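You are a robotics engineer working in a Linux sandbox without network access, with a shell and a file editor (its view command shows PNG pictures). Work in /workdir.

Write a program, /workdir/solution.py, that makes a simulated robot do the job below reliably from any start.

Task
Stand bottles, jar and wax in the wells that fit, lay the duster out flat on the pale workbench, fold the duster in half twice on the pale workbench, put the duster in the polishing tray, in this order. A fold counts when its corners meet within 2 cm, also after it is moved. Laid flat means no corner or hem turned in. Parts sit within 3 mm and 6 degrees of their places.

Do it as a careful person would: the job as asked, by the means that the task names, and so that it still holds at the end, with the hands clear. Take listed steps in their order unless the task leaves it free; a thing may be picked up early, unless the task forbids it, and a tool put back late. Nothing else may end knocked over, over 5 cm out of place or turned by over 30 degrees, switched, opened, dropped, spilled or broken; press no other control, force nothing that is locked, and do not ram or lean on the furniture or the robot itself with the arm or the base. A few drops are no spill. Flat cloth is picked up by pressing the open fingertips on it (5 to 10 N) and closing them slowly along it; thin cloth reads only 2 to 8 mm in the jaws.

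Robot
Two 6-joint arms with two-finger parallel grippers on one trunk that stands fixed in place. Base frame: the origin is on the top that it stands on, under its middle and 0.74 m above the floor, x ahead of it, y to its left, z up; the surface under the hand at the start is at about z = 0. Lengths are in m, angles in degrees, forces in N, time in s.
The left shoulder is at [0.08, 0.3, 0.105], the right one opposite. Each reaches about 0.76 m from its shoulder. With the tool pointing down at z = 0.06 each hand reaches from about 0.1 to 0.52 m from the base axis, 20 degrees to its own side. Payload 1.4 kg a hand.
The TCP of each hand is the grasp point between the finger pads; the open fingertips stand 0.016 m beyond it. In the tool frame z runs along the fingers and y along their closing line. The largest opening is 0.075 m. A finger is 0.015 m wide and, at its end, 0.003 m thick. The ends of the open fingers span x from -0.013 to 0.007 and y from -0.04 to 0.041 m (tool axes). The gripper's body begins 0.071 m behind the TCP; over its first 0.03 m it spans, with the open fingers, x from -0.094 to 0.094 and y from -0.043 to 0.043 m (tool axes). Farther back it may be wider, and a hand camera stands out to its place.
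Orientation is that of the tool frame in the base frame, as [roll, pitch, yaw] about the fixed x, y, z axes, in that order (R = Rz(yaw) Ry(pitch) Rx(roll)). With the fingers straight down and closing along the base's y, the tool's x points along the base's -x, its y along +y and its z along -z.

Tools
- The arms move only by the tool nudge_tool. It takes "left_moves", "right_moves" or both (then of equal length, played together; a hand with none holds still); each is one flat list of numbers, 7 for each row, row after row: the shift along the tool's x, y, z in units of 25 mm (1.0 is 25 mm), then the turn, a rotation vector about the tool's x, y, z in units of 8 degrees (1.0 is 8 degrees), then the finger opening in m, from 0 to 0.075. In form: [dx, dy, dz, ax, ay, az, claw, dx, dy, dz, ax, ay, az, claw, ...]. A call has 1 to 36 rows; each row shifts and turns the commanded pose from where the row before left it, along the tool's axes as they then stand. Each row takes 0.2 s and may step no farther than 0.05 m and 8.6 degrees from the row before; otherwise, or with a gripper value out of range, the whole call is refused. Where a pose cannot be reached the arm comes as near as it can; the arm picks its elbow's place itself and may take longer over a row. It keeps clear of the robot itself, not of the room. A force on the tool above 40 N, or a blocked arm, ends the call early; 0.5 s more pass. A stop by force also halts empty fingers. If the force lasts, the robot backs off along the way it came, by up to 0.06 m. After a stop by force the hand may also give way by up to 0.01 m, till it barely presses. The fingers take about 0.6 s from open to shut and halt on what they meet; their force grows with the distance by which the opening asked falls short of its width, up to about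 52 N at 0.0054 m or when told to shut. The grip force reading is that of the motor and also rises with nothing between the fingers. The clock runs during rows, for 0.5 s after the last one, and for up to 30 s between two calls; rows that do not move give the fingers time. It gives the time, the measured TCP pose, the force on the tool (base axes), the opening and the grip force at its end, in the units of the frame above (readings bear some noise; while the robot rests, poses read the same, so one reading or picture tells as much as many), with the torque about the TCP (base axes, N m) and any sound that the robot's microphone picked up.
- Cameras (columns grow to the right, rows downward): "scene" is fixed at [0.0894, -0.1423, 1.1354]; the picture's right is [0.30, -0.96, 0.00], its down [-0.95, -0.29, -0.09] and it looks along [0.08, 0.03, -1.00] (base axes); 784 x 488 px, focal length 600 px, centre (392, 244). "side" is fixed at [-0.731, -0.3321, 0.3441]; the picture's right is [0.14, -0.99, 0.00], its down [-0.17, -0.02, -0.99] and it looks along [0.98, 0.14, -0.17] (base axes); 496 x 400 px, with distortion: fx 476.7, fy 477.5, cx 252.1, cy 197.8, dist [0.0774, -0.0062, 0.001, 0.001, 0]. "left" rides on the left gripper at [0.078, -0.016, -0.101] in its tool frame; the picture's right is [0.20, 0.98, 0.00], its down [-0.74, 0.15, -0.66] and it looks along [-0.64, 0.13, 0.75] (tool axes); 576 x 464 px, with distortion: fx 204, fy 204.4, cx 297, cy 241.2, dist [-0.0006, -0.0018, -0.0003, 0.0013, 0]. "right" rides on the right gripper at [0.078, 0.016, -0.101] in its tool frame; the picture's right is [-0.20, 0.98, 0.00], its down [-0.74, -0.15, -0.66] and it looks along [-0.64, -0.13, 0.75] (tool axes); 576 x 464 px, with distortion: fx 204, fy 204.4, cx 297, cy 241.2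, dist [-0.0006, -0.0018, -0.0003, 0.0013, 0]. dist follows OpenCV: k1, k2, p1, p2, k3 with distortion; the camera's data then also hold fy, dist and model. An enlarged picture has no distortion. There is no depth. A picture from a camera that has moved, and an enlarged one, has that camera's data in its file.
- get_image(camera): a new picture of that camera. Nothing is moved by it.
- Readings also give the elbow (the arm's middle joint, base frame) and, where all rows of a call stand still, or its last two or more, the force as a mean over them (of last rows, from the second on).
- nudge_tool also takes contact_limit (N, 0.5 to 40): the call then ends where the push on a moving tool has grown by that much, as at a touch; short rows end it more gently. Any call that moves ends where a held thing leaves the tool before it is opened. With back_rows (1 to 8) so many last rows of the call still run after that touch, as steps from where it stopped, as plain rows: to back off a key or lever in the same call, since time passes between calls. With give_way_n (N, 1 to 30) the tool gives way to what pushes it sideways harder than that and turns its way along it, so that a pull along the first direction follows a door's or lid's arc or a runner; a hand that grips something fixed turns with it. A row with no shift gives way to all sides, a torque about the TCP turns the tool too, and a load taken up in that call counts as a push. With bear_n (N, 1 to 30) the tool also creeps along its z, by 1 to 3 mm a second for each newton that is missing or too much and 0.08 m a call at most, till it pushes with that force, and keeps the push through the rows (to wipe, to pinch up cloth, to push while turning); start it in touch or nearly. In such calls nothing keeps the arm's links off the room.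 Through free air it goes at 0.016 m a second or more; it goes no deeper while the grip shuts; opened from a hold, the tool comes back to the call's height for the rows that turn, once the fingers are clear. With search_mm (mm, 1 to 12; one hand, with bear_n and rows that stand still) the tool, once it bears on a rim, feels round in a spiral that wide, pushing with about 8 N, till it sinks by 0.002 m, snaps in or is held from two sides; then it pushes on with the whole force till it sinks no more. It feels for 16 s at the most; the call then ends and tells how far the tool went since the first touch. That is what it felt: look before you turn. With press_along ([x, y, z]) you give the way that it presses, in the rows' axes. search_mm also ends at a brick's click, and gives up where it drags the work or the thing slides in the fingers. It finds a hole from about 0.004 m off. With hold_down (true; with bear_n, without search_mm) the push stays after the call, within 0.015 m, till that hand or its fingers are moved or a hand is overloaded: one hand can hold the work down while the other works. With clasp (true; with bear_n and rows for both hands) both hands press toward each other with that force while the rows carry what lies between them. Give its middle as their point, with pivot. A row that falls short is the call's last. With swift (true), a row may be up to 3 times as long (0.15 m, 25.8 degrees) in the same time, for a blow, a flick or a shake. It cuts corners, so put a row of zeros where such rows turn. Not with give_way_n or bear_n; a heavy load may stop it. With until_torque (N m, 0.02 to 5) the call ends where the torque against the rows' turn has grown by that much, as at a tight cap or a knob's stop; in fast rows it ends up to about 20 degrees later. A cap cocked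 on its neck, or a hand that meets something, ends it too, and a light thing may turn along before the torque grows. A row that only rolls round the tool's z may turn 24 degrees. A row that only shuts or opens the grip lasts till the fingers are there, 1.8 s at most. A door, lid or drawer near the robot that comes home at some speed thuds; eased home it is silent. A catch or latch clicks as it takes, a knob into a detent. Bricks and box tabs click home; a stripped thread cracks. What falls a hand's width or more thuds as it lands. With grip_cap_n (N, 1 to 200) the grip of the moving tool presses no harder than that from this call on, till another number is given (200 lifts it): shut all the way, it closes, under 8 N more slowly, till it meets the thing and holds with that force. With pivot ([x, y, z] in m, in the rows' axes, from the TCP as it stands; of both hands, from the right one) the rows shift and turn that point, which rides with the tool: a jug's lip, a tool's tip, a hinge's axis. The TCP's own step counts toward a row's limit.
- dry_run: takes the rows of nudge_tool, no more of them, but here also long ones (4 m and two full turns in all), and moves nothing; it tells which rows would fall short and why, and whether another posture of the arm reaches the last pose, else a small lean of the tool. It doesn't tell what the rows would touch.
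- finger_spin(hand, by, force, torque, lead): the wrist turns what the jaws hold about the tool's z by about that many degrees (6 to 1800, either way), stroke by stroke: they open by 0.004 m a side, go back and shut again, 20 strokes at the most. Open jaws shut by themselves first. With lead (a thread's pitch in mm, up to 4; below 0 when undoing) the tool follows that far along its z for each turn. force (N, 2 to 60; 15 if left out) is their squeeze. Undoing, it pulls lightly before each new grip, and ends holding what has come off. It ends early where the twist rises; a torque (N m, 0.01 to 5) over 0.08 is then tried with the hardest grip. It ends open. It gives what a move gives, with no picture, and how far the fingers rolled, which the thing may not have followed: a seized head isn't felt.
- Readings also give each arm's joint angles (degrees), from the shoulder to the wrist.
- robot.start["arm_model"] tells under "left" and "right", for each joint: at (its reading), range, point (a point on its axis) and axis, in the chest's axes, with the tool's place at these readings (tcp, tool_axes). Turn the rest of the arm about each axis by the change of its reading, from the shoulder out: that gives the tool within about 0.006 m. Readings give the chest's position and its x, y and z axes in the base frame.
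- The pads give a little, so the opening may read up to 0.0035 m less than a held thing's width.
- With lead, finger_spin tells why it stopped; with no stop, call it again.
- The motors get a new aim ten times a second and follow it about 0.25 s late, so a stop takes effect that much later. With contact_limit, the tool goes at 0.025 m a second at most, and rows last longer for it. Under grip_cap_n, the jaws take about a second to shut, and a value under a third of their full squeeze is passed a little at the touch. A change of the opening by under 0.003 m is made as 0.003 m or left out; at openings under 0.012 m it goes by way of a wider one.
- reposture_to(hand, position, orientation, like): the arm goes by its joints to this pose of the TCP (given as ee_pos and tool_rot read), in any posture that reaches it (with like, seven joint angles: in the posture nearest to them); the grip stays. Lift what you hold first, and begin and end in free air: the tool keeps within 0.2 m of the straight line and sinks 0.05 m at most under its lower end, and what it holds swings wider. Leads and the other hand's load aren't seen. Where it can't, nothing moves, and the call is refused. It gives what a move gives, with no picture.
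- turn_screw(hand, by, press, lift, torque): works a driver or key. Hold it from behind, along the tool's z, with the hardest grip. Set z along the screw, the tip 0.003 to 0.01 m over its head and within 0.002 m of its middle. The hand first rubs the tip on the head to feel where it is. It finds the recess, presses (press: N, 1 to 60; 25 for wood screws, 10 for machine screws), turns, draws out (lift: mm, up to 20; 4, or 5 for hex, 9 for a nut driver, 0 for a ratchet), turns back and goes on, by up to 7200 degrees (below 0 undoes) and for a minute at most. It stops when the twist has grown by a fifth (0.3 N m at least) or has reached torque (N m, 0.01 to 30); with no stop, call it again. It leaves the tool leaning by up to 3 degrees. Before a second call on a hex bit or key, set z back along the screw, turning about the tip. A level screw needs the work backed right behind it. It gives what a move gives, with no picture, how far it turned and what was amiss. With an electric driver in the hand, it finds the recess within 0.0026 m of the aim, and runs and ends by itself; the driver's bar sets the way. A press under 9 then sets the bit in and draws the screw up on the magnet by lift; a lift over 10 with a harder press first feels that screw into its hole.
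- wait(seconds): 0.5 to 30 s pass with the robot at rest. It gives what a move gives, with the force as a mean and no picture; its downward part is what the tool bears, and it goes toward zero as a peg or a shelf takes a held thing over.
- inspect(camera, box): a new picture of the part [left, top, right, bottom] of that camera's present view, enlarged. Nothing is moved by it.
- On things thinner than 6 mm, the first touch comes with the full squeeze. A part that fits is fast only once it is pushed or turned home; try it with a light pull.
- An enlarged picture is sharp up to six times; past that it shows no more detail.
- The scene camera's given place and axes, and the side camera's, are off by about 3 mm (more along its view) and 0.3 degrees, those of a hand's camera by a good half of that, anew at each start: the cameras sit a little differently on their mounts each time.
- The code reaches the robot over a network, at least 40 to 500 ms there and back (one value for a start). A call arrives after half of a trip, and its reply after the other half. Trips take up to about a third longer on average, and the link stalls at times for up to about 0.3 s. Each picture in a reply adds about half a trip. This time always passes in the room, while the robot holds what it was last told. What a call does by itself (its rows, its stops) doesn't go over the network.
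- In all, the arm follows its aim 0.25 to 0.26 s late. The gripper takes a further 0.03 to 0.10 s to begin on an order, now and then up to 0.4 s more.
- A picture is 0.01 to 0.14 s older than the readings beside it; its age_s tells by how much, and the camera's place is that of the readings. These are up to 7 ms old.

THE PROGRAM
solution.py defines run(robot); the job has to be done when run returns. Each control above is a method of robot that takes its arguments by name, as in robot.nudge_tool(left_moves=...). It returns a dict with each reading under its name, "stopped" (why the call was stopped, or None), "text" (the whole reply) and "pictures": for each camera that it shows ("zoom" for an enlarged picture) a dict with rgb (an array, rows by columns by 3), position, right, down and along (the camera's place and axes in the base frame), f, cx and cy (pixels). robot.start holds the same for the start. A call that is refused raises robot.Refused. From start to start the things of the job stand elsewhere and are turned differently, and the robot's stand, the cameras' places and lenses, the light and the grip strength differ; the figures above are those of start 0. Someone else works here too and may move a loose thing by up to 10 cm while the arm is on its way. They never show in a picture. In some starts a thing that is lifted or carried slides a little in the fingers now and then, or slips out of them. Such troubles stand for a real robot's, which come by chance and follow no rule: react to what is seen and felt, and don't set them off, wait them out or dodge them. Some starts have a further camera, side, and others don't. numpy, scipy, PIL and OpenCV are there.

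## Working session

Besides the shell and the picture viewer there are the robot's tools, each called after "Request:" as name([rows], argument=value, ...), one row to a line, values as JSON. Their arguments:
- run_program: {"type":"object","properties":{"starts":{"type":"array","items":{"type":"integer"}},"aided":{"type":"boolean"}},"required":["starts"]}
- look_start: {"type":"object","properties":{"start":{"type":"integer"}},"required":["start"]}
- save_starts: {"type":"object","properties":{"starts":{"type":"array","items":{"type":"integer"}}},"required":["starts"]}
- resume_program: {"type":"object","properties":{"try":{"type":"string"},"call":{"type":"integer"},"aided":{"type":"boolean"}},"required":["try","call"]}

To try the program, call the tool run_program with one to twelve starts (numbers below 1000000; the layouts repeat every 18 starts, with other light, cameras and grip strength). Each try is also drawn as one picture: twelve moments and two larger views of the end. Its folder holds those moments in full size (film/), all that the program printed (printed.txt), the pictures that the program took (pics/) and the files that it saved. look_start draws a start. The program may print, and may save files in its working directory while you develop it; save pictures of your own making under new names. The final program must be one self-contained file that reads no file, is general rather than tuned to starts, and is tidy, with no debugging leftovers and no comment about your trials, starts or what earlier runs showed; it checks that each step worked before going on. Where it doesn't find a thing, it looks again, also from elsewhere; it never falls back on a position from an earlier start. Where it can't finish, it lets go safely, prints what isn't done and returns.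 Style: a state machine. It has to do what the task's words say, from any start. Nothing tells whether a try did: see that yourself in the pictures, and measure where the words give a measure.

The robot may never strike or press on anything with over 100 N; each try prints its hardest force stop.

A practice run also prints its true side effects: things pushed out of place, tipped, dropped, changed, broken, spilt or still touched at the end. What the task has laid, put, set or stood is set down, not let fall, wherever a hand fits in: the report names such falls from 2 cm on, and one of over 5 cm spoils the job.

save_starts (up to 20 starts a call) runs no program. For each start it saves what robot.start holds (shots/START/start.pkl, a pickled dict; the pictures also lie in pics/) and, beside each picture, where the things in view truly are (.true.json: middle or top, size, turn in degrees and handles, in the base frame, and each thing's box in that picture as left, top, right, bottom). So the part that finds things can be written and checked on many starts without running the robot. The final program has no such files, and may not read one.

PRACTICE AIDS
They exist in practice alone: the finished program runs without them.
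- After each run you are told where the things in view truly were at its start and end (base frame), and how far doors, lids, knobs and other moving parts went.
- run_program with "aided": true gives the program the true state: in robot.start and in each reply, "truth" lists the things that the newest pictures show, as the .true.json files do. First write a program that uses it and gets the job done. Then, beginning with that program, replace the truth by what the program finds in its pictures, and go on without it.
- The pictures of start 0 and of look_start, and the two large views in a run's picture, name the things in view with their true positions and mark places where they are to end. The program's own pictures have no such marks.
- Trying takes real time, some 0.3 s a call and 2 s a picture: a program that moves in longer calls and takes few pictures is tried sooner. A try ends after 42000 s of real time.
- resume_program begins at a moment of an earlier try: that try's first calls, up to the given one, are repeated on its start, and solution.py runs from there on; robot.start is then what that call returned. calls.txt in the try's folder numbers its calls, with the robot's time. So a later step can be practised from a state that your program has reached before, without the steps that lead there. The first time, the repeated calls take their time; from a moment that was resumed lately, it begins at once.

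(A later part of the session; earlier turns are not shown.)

```bash
cd /workdir; cat parts/70_hands.py parts/90_job.py
```

```text
# ---------------------------------------------------------- handling the duster

HOVER, ELBOW_EASY = 0.05, 38


class Pinch:
    """A way to pinch cloth: where the open fingertips come down, and the hand's drift in closing.

    With a step, the finger toward which the hand drifts stands that much higher than the other.
    """

    def __init__(self, arm, spot, yaw, lean, width, drift=(0, 0), step=0.0):
        self.arm, self.spot, self.yaw, self.lean, self.width, self.step = arm, spot, yaw, lean, width, step
        self.R, self.drift = attitude(yaw, lean), vec(drift, 0)
        self.end = spot + self.drift[:2]

    def pose(self, height=0.0, closed=0.0):
        """The tool's pose with the fingertips at a height and closed by a share of the way."""
        R = rot(np.cross(unit(self.drift), UP) * np.degrees(self.step / max(self.width * (1 - closed), 0.02))) @ self.R
        return vec(self.spot, height) + closed * self.drift - R @ FINGERTIP, R

    def postures(self):
        """Joint angles and openings: hovering, set down, and shut."""
        return [(self.arm.joints_for(*self.pose(z, closed)), self.width * (1 - closed)) for z, closed in ((HOVER, 0), (0, 0), (0, 1))]

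    def balls(self):
        return [self.arm.spheres(q, width) for q, width in self.postures]


def closing(width, end=0.0, pace=0.004, dwell=1):
    """Openings, row by row, for pressing, then closing slowly; the last bit is one step, as the gripper needs."""
    return [width] * 10 + list(np.arange(width, max(end, 0.013) - 0.0005, -pace).repeat(dwell)) + [end] * (1 if end else 4)


def downward(pinches):
    """The way down in the axes of the hands that make these pinches."""
    return unit(sum(pinch.R.T @ -UP for pinch in pinches)).tolist()


class Hands:
    """Pinching, carrying and laying cloth with one arm or both."""

    def __init__(self, room):
        self.room, self.rig = room, room.rig

    def holders(self):
        return [arm for arm in self.rig.arms if arm.holding]

    def pinches(self, arm, spot, yaw, width, drift=(0, 0)):
        """The pinches on a spot that an arm can make, by their lean about the closing line, upright first."""
        for lean in sorted(range(-45, 46, 5), key=abs):
            pinch = Pinch(arm, spot, yaw, lean, width, drift)
            if all(slack(q) > 3 for q, _ in pinch.postures) and all(
                    self.room.clearance(arm, q, w, touching=True, others=False) > 0.004 for q, w in pinch.postures):
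                yield pinch

    @staticmethod
    def apart(both):
        return all(ball_gap(a, b) > 0.028 for a, b in itertools.product(*(pinch.balls for pinch in both)))

    def together(self, left, right):
        """Of the pinches open to the two hands, the most upright two that keep the arms apart, or None."""
        return next(filter(self.apart, sorted(itertools.product(left, right), key=lambda both: sum(p.lean ** 2 for p in both))), None)

    def come_down(self, pinches):
        """Bring the open fingertips to just above the cloth."""
        rig, arms = self.rig, [pinch.arm for pinch in pinches]
        for pinch in pinches:
            self.room.make_way(pinch.arm, [q for q, _ in pinch.postures])
        for pinch in pinches:
            self.room.travel(pinch.arm, pinch.postures[0][0], pinch.width)
        rig.settle(arms, [pinch.pose(HOVER) for pinch in pinches], 0.004)
        if rig.follow(arms, [[pinch.pose(0.025) for pinch in pinches]], step=0.015):
            raise Setback("the fingers met something on their way down")
        rig.settle(arms, [pinch.pose(0.025) for pinch in pinches])
        rig.follow(arms, [[pinch.pose(0.007) for pinch in pinches]], step=0.008)

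    def take(self, pinches):
        """Press the open fingertips on the cloth and close them slowly."""
        self.come_down(pinches)
        self.stroke(pinches, closing(pinches[0].width), 7)
        self.clamp(pinches, 0.008)

    def clamp(self, pinches, lift):
        """Squeeze with the full force, lift a little, and check that there is cloth between the fingers."""
        rig, arms = self.rig, [pinch.arm for pinch in pinches]
        rig.hold(arms, rows=2, grip_cap_n=40)
        rig.rise(arms, lift, grip_cap_n=200)
        for arm, pinch in zip(arms, pinches):
            arm.attitude, arm.holding = (pinch.yaw, pinch.lean), arm.reading("width") > 0.001
        if not all(arm.holding for arm in arms):
            self.undo(pinches)
            rig.rise(arms, 0.04)
            raise Setback("a pinch took no cloth")

    def press(self, pinches, shares, widths, force):
        """Bear on the bench while the hands go through shares of their drift, with these openings."""
        arms = [pinch.arm for pinch in pinches]
        heights = [(p + R @ FINGERTIP)[2] for p, R in (arm.aimed() for arm in arms)]
        paths = [[pinch.arm.joints_for(*pinch.pose(z, share)) for share in shares] for pinch, z in zip(pinches, heights)]
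        return self.rig.play(arms, paths, widths, bear_n=force, press_along=downward(pinches))

    def stroke(self, pinches, widths, force):
        """Bear on the bench while the opening runs through the widths and the hands drift along."""
        widths = np.array(widths)
        for _ in range(4):
            if not self.press(pinches, 1 - widths / pinches[0].width, widths, force):
                break
            widths = widths[abs(widths - np.mean([pinch.arm.reading("width") for pinch in pinches])).argmin():]

    def undo(self, pinches):
        """Undo pinches on the bench: the opening fingers spread the gathered cloth again."""
        width = pinches[0].width
        self.rig.follow([pinch.arm for pinch in pinches], [[pinch.pose(0.006, 1) for pinch in pinches]], step=0.008)
        self.stroke(pinches, [0.0] * 8 + list(np.arange(0.013, width, 0.004)) + [width] * 2, 5)
        for pinch in pinches:
            pinch.arm.holding = False

    def push(self, pinches):
        """Slide lying cloth under the open fingertips, as far as the pinches drift."""
        self.come_down(pinches)
        steps = np.linspace(0, 1, 3 + int(np.linalg.norm(pinches[0].drift) / 0.008))
        self.press(pinches, vec([0] * 9, steps, 1, 1), None, 5)
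        self.rig.rise([pinch.arm for pinch in pinches], 0.04)

    def let_go(self, arms, width=0.03):
        self.rig.hold(arms, width, 2)
        for arm in arms:
            arm.holding = False
        self.rig.rise(arms, 0.04)

    def pose(self, arm, tip, roll, lean, liked=0):
        """The pose with the fingertips at a place whose outward pitch is nearest to the liked one."""
        for pitch in sorted(range(-30, 100, 2), key=lambda pitch: abs(pitch - liked)):
            R = rot_z(arm.bearing(tip)) @ rot_y(-pitch) @ attitude(roll, lean)
            q = arm.joints_for(tip - R @ FINGERTIP, R)
            if slack(q) > 4 and q[2] > ELBOW_EASY and self.room.clearance(arm, q, 0.0, touching=True, others=False) > 0.004:
                return tip - R @ FINGERTIP, R
        raise Setback(f"the {arm.name} hand cannot get to {np.round(tip, 2)}")

    def course(self, arms, stations):
        """The arms' poses, a short way apart, through stations that give (x, y, z, yaw, lean) for each fingertip."""
        stops = np.array([[vec(at[:3], wrap(at[3] - arm.bearing(at)), at[4]) for arm, at in zip(arms, station)]
                          for station in stations])
        poses = []
        for last, move in zip(stops, np.diff(stops, axis=0)):
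            count = int(1 + max(np.linalg.norm(move[:, :3], axis=1).max() / 0.05, abs(move[:, 3]).max() / 15))
            for k in range(1, count + 1):
                poses.append(self.poses(arms, last + move * k / count))
        return poses

    def poses(self, arms, stop):
        """Poses for (x, y, z, roll, lean) of each hand; two hands pitch as far as it takes to keep them apart."""
        for pitch in range(0, 61, 6):
            poses = [self.pose(arm, at[:3], np.clip(at[3], -105, 105), at[4], pitch) for arm, at in zip(arms, stop)]
            if len(arms) == 1 or self.gap([arm.joints_for(*pose) for arm, pose in zip(arms, poses)]) > 0.025:
                return poses
        raise Setback("the arms would meet")

    def gap(self, joints, width=0.0):
        return ball_gap(*(arm.spheres(q, width) for arm, q in zip(self.rig.arms, joints)))

    def carry(self, arms, stations, step=0.03):
        paths = lines(arms, self.course(arms, [[vec(arm.tip(), arm.attitude) for arm in arms], *stations]), step, 6)
        if len(arms) == 1:
            self.room.make_way(arms[0], paths[0][::3])
        self.run(arms, paths)
        for arm, at in zip(arms, stations[-1]):
            arm.attitude = at[3:]

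    def run(self, arms, paths, **options):
        stopped = self.rig.play(arms, paths, **options)
        for arm in arms:
            arm.holding = arm.holding and arm.reading("width") > 0.001
        if stopped or not all(arm.holding for arm in arms):
            raise Setback(stopped or "the duster slipped out of the fingers")

    def shake(self, arms, times):
        """Jerk the hanging cloth up and down so that its tangles drop out."""
        poses = [arm.aimed() for arm in arms]
        drops = (0.06, 0.0) * times + (0.0,) * 4
        self.run(arms, [[arm.joints_for(p - drop * UP, R) for drop in drops] for arm, (p, R) in zip(arms, poses)], swift=True)


# ------------------------------------------------------------ the state machine

class Job:
    """The states of the job; each does one step, checks what it finds, and names the state that follows."""

    def __init__(self, robot):
        self.rig, self.tray = Rig(robot), Tray(make_containers())
        self.room = Room(self.rig, self.tray)
        self.hands = Hands(self.room)
        self.spreader = self.folder = self.home = None

    def look(self):
        ys = sorted(y * self.room.open_side for y in (-0.17, 0.37))
        return see_duster(self.room, (0.1, ys[0]), (min(self.room.front, 0.56), ys[1]))

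    def survey(self):
        rig, room, tray = self.rig, self.room, self.tray
        scene = rig.picture("scene")
        room.survey(scene)
        if tray.find(scene) < 0.3:
            room.clear_view(patch((0.1, -0.25), (0.55, 0.25)))
            raise Setback("the tray is not to be seen")
        tray.find_containers(scene)
        find_containers(room)
        self.home = vec(tray.middle, tray.yaw)
        return "calibrate"

    def calibrate(self):
        for arm in self.rig.arms:
            if not arm.calibrated:
                find_tray(self.room)
                calibrate(self.room, arm)
        return "stand_containers"

    def stand_containers(self):
        find_containers(self.room)
        if all(map(self.tray.seated, self.tray.containers)):
            return "park_tray"
        errand = next_errand(self.room)
        if errand:
            errand.run()
        else:
            slide_tray(self.room, vec(0.28, 0, self.tray.yaw + 20 * (dist(self.tray.middle, (0.28, 0)) < 0.02)))
        return "stand_containers"

    def park_tray(self):
        room, tray = self.room, self.tray
        if not room.open_side:
            room.open_side = 1 if search_duster(room).middle[1] > 0 else -1
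            self.spreader, self.folder = Spreader(self.hands), Folder(self.hands)
        find_tray(room)
        slide_tray(room, vec(0.28, -0.295 * room.open_side, tray.yaw + wrap(90 - tray.yaw, 180)))
        return "fetch_duster"

    def fetch_duster(self):
        rim = search_duster(self.room).rim
        if abs(rim[:, 1].mean() - self.spreader.centre_y) > 0.17:
            self.spreader.toss(see_duster(self.room, rim.min(0) - 0.02, rim.max(0) + 0.02, level=0.015))
        return "spread_duster"

    def spread_duster(self):
        outline = self.look()
        if abs(outline.rim[:, 1].mean() - self.spreader.centre_y) > 0.22:
            return "fetch_duster"
        if is_flat(outline):
            return "fold_once"
        self.spreader.step(outline)
        return "spread_duster"

    def fold_once(self):
        outline = self.look()
        if not is_flat(outline):
            return "spread_duster"
        self.folder.fold_sheet(outline)
        return "fold_again"

    def fold_again(self):
        outline = self.look()
        if not is_strip(outline):
            return "spread_duster"
        way = vec(STRIP_END, 0) - End(outline, self.room.open_side).outer
        if (abs(way) > 0.02).any():
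            self.folder.push(outline.middle, -90 * self.room.open_side, way)
            return "fold_again"
        self.folder.fold_strip(outline)
        return "bring_tray"

    def bring_tray(self):
        outline = self.look()
        if not is_packet(outline):
            return "park_tray"
        sheet = Sheet(outline)
        if (abs(self.folder.misplacement(sheet)) > (0.03, 0.04)).any():
            self.folder.push(sheet.middle, 0, self.folder.misplacement(sheet))
            return "bring_tray"
        find_tray(self.room)
        slide_tray(self.room, self.folder.loading_place(sheet)[0], 0.008)
        return "stow_duster"

    def stow_duster(self):
        outline = self.look()
        if not is_packet(outline) or self.tray.gap(outline.rim).min() == 0:
            return "return_tray"
        if dist(self.folder.loading_place(Sheet(outline))[0][:2], self.tray.middle) > 0.02:
            return "bring_tray"
        self.folder.draw_into_tray(outline)
        return "return_tray"

    def return_tray(self):
        room, tray = self.room, self.tray
        find_containers(room)
        outline = see_duster(room, tray.outline().min(0)[:2], tray.outline().max(0)[:2], level=FLOOR + 0.004)
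        tray.cloth = tray.to_local(np.column_stack([outline.rim, 0 * outline.rim[:, 0]]))[:, :2]
        if not is_packet(outline) or (abs(tray.cloth) > TRAY_INNER + 0.002).any():
            return "park_tray"
        if dist(tray.middle, self.home[:2]) > 0.02 or abs(wrap(tray.yaw - self.home[2])) > 6:
            slide_tray(room, self.home, 0.015)
            return "return_tray"
        return "done" if all(map(tray.seated, tray.containers)) else "stand_containers"

    def let_go(self):
        """Bring what the hands hold down to the bench, open them, and raise them."""
        rig, held = self.rig, self.hands.holders()
        if held and max(arm.tip()[2] for arm in held) > 0.05:
            middle = np.mean([arm.tip()[:2] for arm in held], 0)
            way = np.clip(middle, (0.2, -0.1), (0.33, 0.1)) - middle
            with contextlib.suppress(Setback):
                self.hands.carry(held, [[vec(arm.tip()[:2] + way, 0.04, *arm.attitude) for arm in held]])
            with contextlib.suppress(Setback):
                rig.rise(held, 0.04 - min(arm.tip()[2] for arm in held), contact_limit=15)
        low = [arm for arm in rig.arms if arm in held or arm.tip()[2] < 0.04]
        if low:
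            with contextlib.suppress(Setback):
                self.hands.let_go(low)


# For each state: how often it may be entered, and what is not done if the job ends there.
STATES = {"survey": (3, "nothing is done"),
          "calibrate": (4, "nothing is done"),
          "stand_containers": (16, "the containers are not all in their wells"),
          "park_tray": (8, "the duster is not laid flat, folded or put away"),
          "fetch_duster": (12, "the duster is not laid flat, folded or put away"),
          "spread_duster": (40, "the duster is not laid flat, folded or put away"),
          "fold_once": (8, "the duster is not folded or put away"),
          "fold_again": (8, "the duster is not folded twice or put away"),
          "bring_tray": (14, "the duster is not in the tray"),
          "stow_duster": (6, "the duster is not in the tray"),
          "return_tray": (10, "the tray is not back in its place")}


def run(robot):
    job, state, entered = Job(robot), "survey", dict.fromkeys(STATES, 0)
    while state != "done":
        entered[state] += 1
        if entered[state] > STATES[state][0]:
            print("Not finished:", STATES[state][1])
            return
        try:
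            state = getattr(job, state)()
        except (Setback, robot.Refused) as trouble:
            print(f"{state}: {trouble}")
            job.let_go()
```

```bash
cd /workdir; cat parts/80_spread.py parts/60_cloth.py
```

```text
# --------------------------------------------------------- spreading the duster

PINCH, TAUT, NEAR_HEM = 0.05, 0.37, 0.145


def bar(middle, z, span, yaws, turn=0.0, leans=(0, 0)):
    """A station for both hands, a span apart on a line that is turned from the y axis."""
    return [vec(middle + side * span / 2 * toward(90 + turn), z, yaw + turn, lean)
            for side, yaw, lean in zip((1, -1), yaws, leans)]


class Pair:
    """Two pinches and the way on which they lift the cloth until it hangs across the robot's front."""

    def __init__(self, pinches, turn, centre_y):
        self.pinches, self.turn, self.centre_y = pinches, turn, centre_y
        self.yaws = [pinch.yaw - turn for pinch in pinches]
        line = pinches[0].end - pinches[1].end
        self.span = np.linalg.norm(line) - 0.004
        middle, goal, slant = pinches[1].end + line / 2, vec(0.37, centre_y), wrap(heading(line) - 90)
        self.lift = [bar(middle + (goal - middle) * t, 0.06 + 0.2 * t, self.span, [y + (turn - slant) * (1 - t) for y in self.yaws],
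                         slant * (1 - t), [pinch.lean * (1 - t) for pinch in pinches]) for t in np.linspace(0, 1, 5)]

    def at(self, x, z):
        return bar(vec(x, self.centre_y), z, self.span, self.yaws)


class Spreader:
    """Gets the duster flat by lifting it again and again by two tips of its outline and laying it out."""

    def __init__(self, hands):
        self.hands, self.room, self.rig = hands, hands.room, hands.rig
        self.random = np.random.default_rng(0)
        self.centre_y = 0.03 * self.room.open_side
        self.laid_outward = False

    def tip_pinches(self, arm, outline, tip, turn):
        """The pinches that an arm can make at a tip, each with its cost."""
        options = []
        for yaw, cost in ((-90, 0), (-45, 0.5), (0, 0.7), (45, 1.2)):
            yaw = turn + arm.side * yaw
            spot, closing = outline.spot(tip, yaw, PINCH), toward(yaw + 90)
            if spot is not None:
                drift = PINCH / 2 * np.clip(2 * closing @ toward(tip.inward), -1, 1) * closing
                options += [(cost + abs(pinch.lean) / 30 + dist(spot, tip.place) / 0.02, pinch)
                            for pinch in self.hands.pinches(arm, spot, yaw, PINCH, drift)]
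        return options

    def plan_pair(self, outline, stretch):
        """The best way for the two hands to take a stretch by its ends, or None."""
        hands, options = self.hands, []
        for tips in (stretch.ends, stretch.ends[::-1]):
            turn = wrap(heading(tips[0].place - tips[1].place) - 90)
            if abs(turn) < 110:
                choices = [self.tip_pinches(arm, outline, tip, turn) for arm, tip in zip(self.rig.arms, tips)]
                cost = abs(turn) / 45 + 2 * (outline.share > 0.8) * (stretch.outward @ toward(turn) > 0)
                options += [(a + b + cost, turn, left, right) for (a, left), (b, right) in itertools.product(*choices)]
        options = (option for option in sorted(options, key=lambda option: option[0]) if hands.apart(option[2:]))
        for _, turn, *pinches in itertools.islice(options, 4):
            pair = Pair(pinches, turn, self.centre_y)
            try:
                hands.course(self.rig.arms, [[vec(p.end, 0.01, p.yaw, p.lean) for p in pinches], *pair.lift, pair.at(0.24, 0.03)])
                return pair
            except Setback:
                continue
        return None

    def step(self, outline):
        """Lift and lay the duster once, in the way that promises most."""
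        def merit(stretch):
            return stretch.merit - 2 * self.laid_outward * stretch.outward[0] + self.random.normal(0, 0.2)

        for stretch in sorted(outline.stretches(), key=merit, reverse=True)[:10]:
            pair = self.plan_pair(outline, stretch)
            if pair:
                self.laid_outward = False
                flipped = stretch.outward @ toward(pair.turn) > 0
                self.hands.take(pair.pinches)
                self.hang(pair)
                if flipped and outline.share > 0.7 and pair.span > 0.28:
                    return self.lay_outward(pair)
                return self.lay_inward(pair, not flipped and pair.span > 0.26)
        self.laid_outward = False
        return self.toss(outline)

    def hang(self, pair):
        """Lift the cloth, draw it taut between the hands, and shake it out."""
        hands, arms = self.hands, self.rig.arms
        hands.carry(arms, [*pair.lift, pair.at(0.43, 0.42)])
        reached = pair.span
        while reached > pair.span - 0.015 and pair.span < TAUT:
            pair.span += 0.025
            hands.carry(arms, [pair.at(0.43, 0.42)])
            reached = dist(arms[0].tip(), arms[1].tip())
        pair.span = reached + 0.004
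        hands.carry(arms, [pair.at(0.43, 0.42)])
        hands.shake(arms, 3)

    def lay_outward(self, pair):
        """Lay the cloth away from the robot, which leaves its free hem flat and near."""
        end = min(self.room.front - 0.04, 0.56)
        stations = (0.29, 0.36), (0.28, 0.325), (0.42, 0.25), (end, 0.1), (end, 0.02)
        self.hands.carry(self.rig.arms, [pair.at(*station) for station in stations])
        self.hands.let_go(self.rig.arms)
        self.laid_outward = True

    def lay_inward(self, pair, gently):
        """Draw the cloth toward the robot, over the bench's edge if there is one, which opens what is folded under."""
        hands, arms, front = self.hands, self.rig.arms, self.room.front
        end = NEAR_HEM + PINCH + 0.008
        stations = [(front + 0.06, 0.35), (front + 0.07, 0.2), (front - 0.05, 0.1), (front - 0.15, 0.06)]
        if front > 0.64:
            stations = [(0.63, 0.36), (0.63, 0.325), (0.42, 0.21)]
        hands.carry(arms, [pair.at(*station) for station in (*stations, (end + 0.07, 0.045))])
        landing = gently and hands.together(*(
            hands.pinches(arm, at[:2] - drift, at[3], PINCH, drift) for arm, at, pinch in zip(arms, pair.at(end, 0), pair.pinches)
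            for drift in [(rot_z(-pair.turn) @ pinch.drift)[:2]]))
        if landing:
            self.land(landing)
        else:
            hands.carry(arms, [pair.at(end, 0.015)])
            hands.let_go(arms)

    def land(self, pinches):
        """Set held corners down so that they point the right way, unroll them, and draw the hem straight."""
        rig, arms = self.rig, self.rig.arms

        def pose(pinch, back, z, tilt):
            poses = ((vec(pinch.end + [back, 0], z) - R @ FINGERTIP, R) for R in (rot_y(t) @ pinch.R for t in range(tilt, -1, -4)))
            return next((pose for pose in poses if slack(pinch.arm.joints_for(*pose)) > 2), pinch.pose(z, 1))

        stations = (0.022, 0.035, 28), (0.012, 0.01, 28), (0, 0.007, 0)
        self.hands.run(arms, lines(arms, [[pose(pinch, *station) for pinch in pinches] for station in stations], 0.01, 5))
        self.hands.undo(pinches)
        rig.follow(arms, [[(p + [-0.015, arm.side * 0.008, 0], R) for arm in arms for p, R in [arm.aimed()]]], step=0.005,
                   bear_n=5, press_along=downward(pinches))
        rig.rise(arms, 0.04)
        overhang = NEAR_HEM + SIDE + 0.008 - self.room.front
        if overhang > 0.004:
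            self.draw_in(vec(-overhang, -0.4 * overhang * self.room.open_side))

    def draw_in(self, way):
        """Slide the flat cloth toward the robot, where the bench is too short for it."""
        both = self.hands.together(*(
            [pinch for yaw in (0, -45, -90) for pinch in self.hands.pinches(
                arm, vec(NEAR_HEM + 0.05, self.centre_y + arm.side * 0.12), arm.side * yaw, 0.04, way)] for arm in self.rig.arms))
        if both:
            self.hands.push(both)

    def toss(self, outline):
        """Lift the duster with one hand, shake it out, and lay it down between the arms."""
        hands, side = self.hands, 1 if outline.middle[1] > -0.1 * self.room.open_side else -1
        arm = self.rig.arms[side < 0]
        room_for_fingers = np.minimum(outline.depth[outline.mask], 0.03) + np.minimum(self.room.grid.read(self.room.clutter_gap, outline.cells), 0.1) / 3
        merits = room_for_fingers + self.random.uniform(0, 0.006, len(outline.cells))
        pinches = (pinch for spot in outline.cells[np.argsort(-merits)[:4000:40]] for turn in (0, 45, -45, 90, -90)
                   for pinch in hands.pinches(arm, spot, arm.bearing(spot) + turn, 0.06))
        pinch = next(pinches, None)
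        if pinch is None:
            raise Setback("no place on the duster is within reach")
        hands.take([pinch])
        roll, start = pinch.yaw - arm.bearing(pinch.spot), pinch.spot
        raised = arm.axis[:2] + max(arm.radius(start), 0.3) * toward(arm.bearing(start))

        def station(place, z):
            return [vec(place, z, arm.bearing(place) + roll, 0)]

        swing = [arm.axis[:2] + 0.42 * toward(angle) for angle in np.linspace(arm.bearing(start), -50 * side, 5)]
        hands.carry([arm], [[vec(start, 0.12, pinch.yaw, pinch.lean)], station(raised, 0.33), *(station(place, 0.55) for place in swing)])
        hands.shake([arm], 3)
        hands.carry([arm], [station(vec(0.33, self.centre_y + y * side), z) for y, z in ((-0.12, 0.5), (-0.11, 0.3), (0.14, 0.03))])
        hands.let_go([arm])



# ------------------------------------------------------------ seeing the duster

SIDE = 0.356


class Tip:
    """A pointed place of the duster's outline, with the directions of its two flanks."""

    def __init__(self, index, place, rays):
        self.index, self.place, self.rays = index, place, rays
        self.inward = heading(rays[0] + rays[1])
        self.angle = abs(wrap(heading(rays[0]) - heading(rays[1])))


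class Stretch:
    """A fairly straight part of the outline between two tips, and how well it lies along the weave."""

    def __init__(self, ends, outward, bulge, along_weave):
        self.ends, self.outward, self.bulge, self.along_weave = ends, outward, bulge, along_weave
        self.length = dist(ends[0].place, ends[1].place)
        self.middle = (ends[0].place + ends[1].place) / 2
        self.merit = (min(self.length, 0.34) / 0.1 + 2 * along_weave - bulge / 0.02
                      - sum(abs(tip.angle - 90) for tip in ends) / 60 - max(self.length - 0.37, 0) / 0.03)


class Outline:
    """The duster as one picture shows it, laid out on the bench."""

    def __init__(self, cam, grid, searched, blocked, level=0.003):
        self.grid, places = grid, grid.places()
        self.rgb, seen = grid.picture(cam, level)
        self.seen = seen & (sample(blocked, project(cam, np.dstack([places, 0 * seen]))) == 0)
        cloth = (yellower_than_wood(self.rgb, self.seen) > 0.23) & seen & searched
        labels, _ = ndimage.label(ndimage.binary_opening(cloth, iterations=2))
        self.mask = ndimage.binary_fill_holes(labels == 1 + np.argmax(np.bincount(labels.ravel(), minlength=2)[1:]))
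        self.share = self.mask.sum() * grid.cell ** 2 / SIDE ** 2
        if self.share < 0.015:
            raise Setback("the duster is not to be seen")
        contour = max(cv2.findContours(self.mask.astype(np.uint8), cv2.RETR_EXTERNAL, cv2.CHAIN_APPROX_NONE)[0], key=len)
        self.rim = grid.place(contour[:, 0, ::-1])
        self.cells = places[self.mask]
        self.middle = self.cells.mean(0)
        self.depth = ndimage.distance_transform_edt(self.mask) * grid.cell
        self.in_view = grid.read(ndimage.binary_erosion(self.seen, iterations=int(0.008 / grid.cell)), self.rim)

    def tips(self):
        """The outline's pointed places that lie in plain view."""
        disc = np.hypot(*(np.indices((41, 41)) - 20)) * self.grid.cell < 0.025
        angles = 360 * self.grid.read(cv2.filter2D(self.mask.astype(np.float32), -1, disc / disc.sum()), self.rim) - 8
        tips = []
        for k in np.flatnonzero((angles == ndimage.minimum_filter1d(angles, 31, mode="wrap")) & (angles < 145) & self.in_view):
            flanks = [self.rim[(k + way * np.arange(5, 28)) % len(self.rim)] for way in (1, -1)]
            middles = [flank.mean(0) for flank in flanks]
            rays = [np.linalg.svd(flank - middle)[2][0] for flank, middle in zip(flanks, middles)]
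            rays = [ray * np.sign(ray @ (middle - self.rim[k])) for ray, middle in zip(rays, middles)]
            apex = middles[0] + rays[0] * np.linalg.lstsq(np.transpose(rays), middles[1] - middles[0], rcond=None)[0][0]
            if all(dist(self.rim[k], tip.place) > 0.015 for tip in tips):
                tips.append(Tip(k, apex if dist(apex, self.rim[k]) < 0.007 else self.rim[k], rays))
        return tips

    def weave(self):
        """For each cell, the strength of the red check line through it times e to the 4i(its heading)."""
        red = tints(self.rgb, 1.2)[1]
        xx, xy, yy = (cv2.Sobel(red, cv2.CV_32F, 2 - k, k, ksize=5) for k in (2, 1, 0))
        bend = (xx - yy + 2j * xy)[self.mask]
        strength = np.minimum(abs(bend), np.maximum(-(xx + yy)[self.mask], 0)) * (self.depth[self.mask] > 0.006)
        return np.maximum(strength - 2 * np.median(abs(bend)), 0) * np.exp(2j * np.angle(bend))

    def stretches(self):
        weave, found = self.weave(), []
        for a, b in itertools.permutations(self.tips(), 2):
            along, length = unit(b.place - a.place), dist(a.place, b.place)
            across = np.array([-along[1], along[0]])
            bulge = abs((np.roll(self.rim, -a.index, 0)[:(b.index - a.index) % len(self.rim) + 1] - a.place) @ across).max()
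            if length > 0.11 and bulge < 0.06:
                run, depth = ((self.cells - a.place) @ np.column_stack([along, across])).T
                lines = weave[(run > 0) & (run < length) & (abs(depth) < 0.06)]
                match = (lines.sum() * np.exp(-4j * np.radians(heading(along)))).real / (abs(lines).sum() + 1e-9)
                found.append(Stretch((a, b), across * np.sign((a.place - self.middle) @ across), bulge, match))
        return found

    def on_check_line(self, place, along):
        """The place moved sideways onto the red line that runs near it for some way along a direction."""
        offsets, across = np.arange(-0.014, 0.0141, 0.0005), toward(heading(along) + 90)
        places = place + offsets[:, None, None] * across + np.linspace(-0.005, 0.025, 15)[:, None] * along
        redness = sample(tints(self.rgb, 0.8)[1], self.grid.index(places)[..., ::-1] + 0.5).mean(1)
        return place + offsets[redness.argmax()] * across

    def edge_from(self, place, inward):
        """Where the cloth begins on a line through a place near its edge."""
        line = place + np.arange(-0.02, 0.03, 0.001)[:, None] * inward
        return line[self.grid.read(self.mask, line).argmax()]

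    def spot(self, tip, yaw, width):
        """The place nearest to a tip where both open fingers come down on cloth, or None."""
        near = self.cells[np.linalg.norm(self.cells - tip.place, axis=1) < 0.06]
        soles = np.array([side * width / 2 * toward(yaw + 90) + end * 0.005 * toward(yaw) for side in (-1, 1) for end in (-1, 1)])
        near = near[self.grid.read(self.depth, near[:, None] + soles).min(1) > 0.008]
        return near[np.linalg.norm(near - tip.place, axis=1).argmin()] if len(near) else None


class Sheet:
    """The four-sided figure that fits an outline best, and how far the outline strays from it."""

    def __init__(self, outline):
        rim = outline.rim
        centre, self.size, turn = cv2.minAreaRect(rim.astype(np.float32))
        corners = cv2.boxPoints((centre, self.size, turn)).astype(float)
        for _ in range(2):
            sides = []
            for a, b in zip(corners, np.roll(corners, -1, 0)):
                run, off = (rim - a) @ unit(b - a) / dist(a, b), (rim - a) @ toward(heading(b - a) + 90)
                near = rim[(run > 0.08) & (run < 0.92) & (abs(off) < 0.04)]
                line = cv2.fitLine((1000 * (near if len(near) > 10 else np.array([a, b]))).astype(np.float32), cv2.DIST_L1, 0, 0.01, 0.01)
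                dx, dy, x, y = line.ravel()
                sides.append(vec(-dy, dx, (dy * x - dx * y) / 1000))
            crossings = np.cross(np.roll(sides, 1, 0), sides)
            corners = crossings[:, :2] / crossings[:, 2:]
        self.corners, following = corners, np.roll(corners, -1, 0)
        self.lengths = np.linalg.norm(following - corners, axis=1)
        self.midpoints = (corners + following) / 2
        border = np.vstack([corners + (following - corners) * t for t in np.linspace(0, 1, 100)])
        gaps = np.linalg.norm(border[:, None] - rim, axis=2)
        self.stray = max(gaps.min(0).max(), gaps.min(1).max())
        self.whole, self.middle = outline.in_view.all(), corners.mean(0)

    def ends(self, way):
        """The midpoints of the two opposite sides that lie hindmost and foremost in a direction."""
        k = np.argmin(self.midpoints @ way)
        return self.midpoints[k], self.midpoints[k - 2]

    def fits(self, long, short, under, over, stray):
        """Whether it is a rectangle of these sides, within so much under and over, and the outline keeps to it."""
        excess = np.sort(self.lengths) - [short, short, long, long]
        return bool(self.whole and excess.min() > -under and excess.max() < over and self.stray < stray)


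def outline_in(room, cam, low, high, cell=0.0015, level=0.003):
    """The outline of the duster within a rectangle of the bench, or None."""
    grid = Grid(low, high, cell)
    cells = np.dstack([grid.places(), np.full(grid.shape, level)]).reshape(-1, 3)
    behind = [hidden_by(cells, cam["position"], t.foot, t.radius + 0.007, t.height + 0.004) for t in room.tray.containers]
    searched = ((cells[:, 0] < room.front + 0.04) & ~np.any(behind, 0)).reshape(grid.shape)
    blocked = room.arm_mask(cam) if cam["position"][2] > OVERHEAD else finger_mask(cam["rgb"])
    try:
        return Outline(cam, grid, searched, blocked, level)
    except Setback:
        return None


def search_duster(room):
    """The duster's rough outline, sought over all the bench: from above, past the arms, then with the hand cameras."""
    rig, bench = room.rig, ((-0.1, -0.9), (0.75, 0.9), 0.004, 0.015)

    def views():
        yield rig.picture("scene")
        room.clear_view(np.vstack([patch((0.1, y - 0.15), (0.45, y + 0.15)) for y in (-0.55, 0.55)]))
        yield rig.picture("scene")
        for y, arm in itertools.product((0.55, 0.1), rig.arms):
            yield look_at(room, arm, patch((0.1, arm.side * y - 0.15), (0.45, arm.side * y + 0.15)))

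    for cam in views():
        outline = outline_in(room, cam, *bench)
        if outline:
            return outline
    raise Setback("the duster is not to be seen")


def see_duster(room, low, high, level=0.003):
    """The duster's outline, from an enlarged picture of where it should lie, or else of where it is found."""
    rig, low, high = room.rig, vec(low), vec(high)
    for _ in range(3):
        room.clear_view(patch(low, high))
        cam = rig.close_up("scene", rig.scene, patch(low - 0.03, high + 0.03))
        room.survey(cam)
        outline = outline_in(room, cam, low - 0.03, high + 0.03, level=level)
        rim = (outline or search_duster(room)).rim
        if outline and outline.in_view.all():
            return outline
        covered = outline and (rim.min(0) > low).all() and (rim.max(0) < high).all()
        low, high = rim.min(0) - 0.04, rim.max(0) + 0.04
        if covered:
            break
    arm = rig.arms[0 if rim[:, 1].mean() > 0 else 1]
    other = outline_in(room, look_at(room, arm, patch(low, high)), low - 0.03, high + 0.03, level=level)
    if other and (other.in_view.all() or not outline):
        return other
    if not outline:
        raise Setback("the duster is not to be seen")
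    return outline
```

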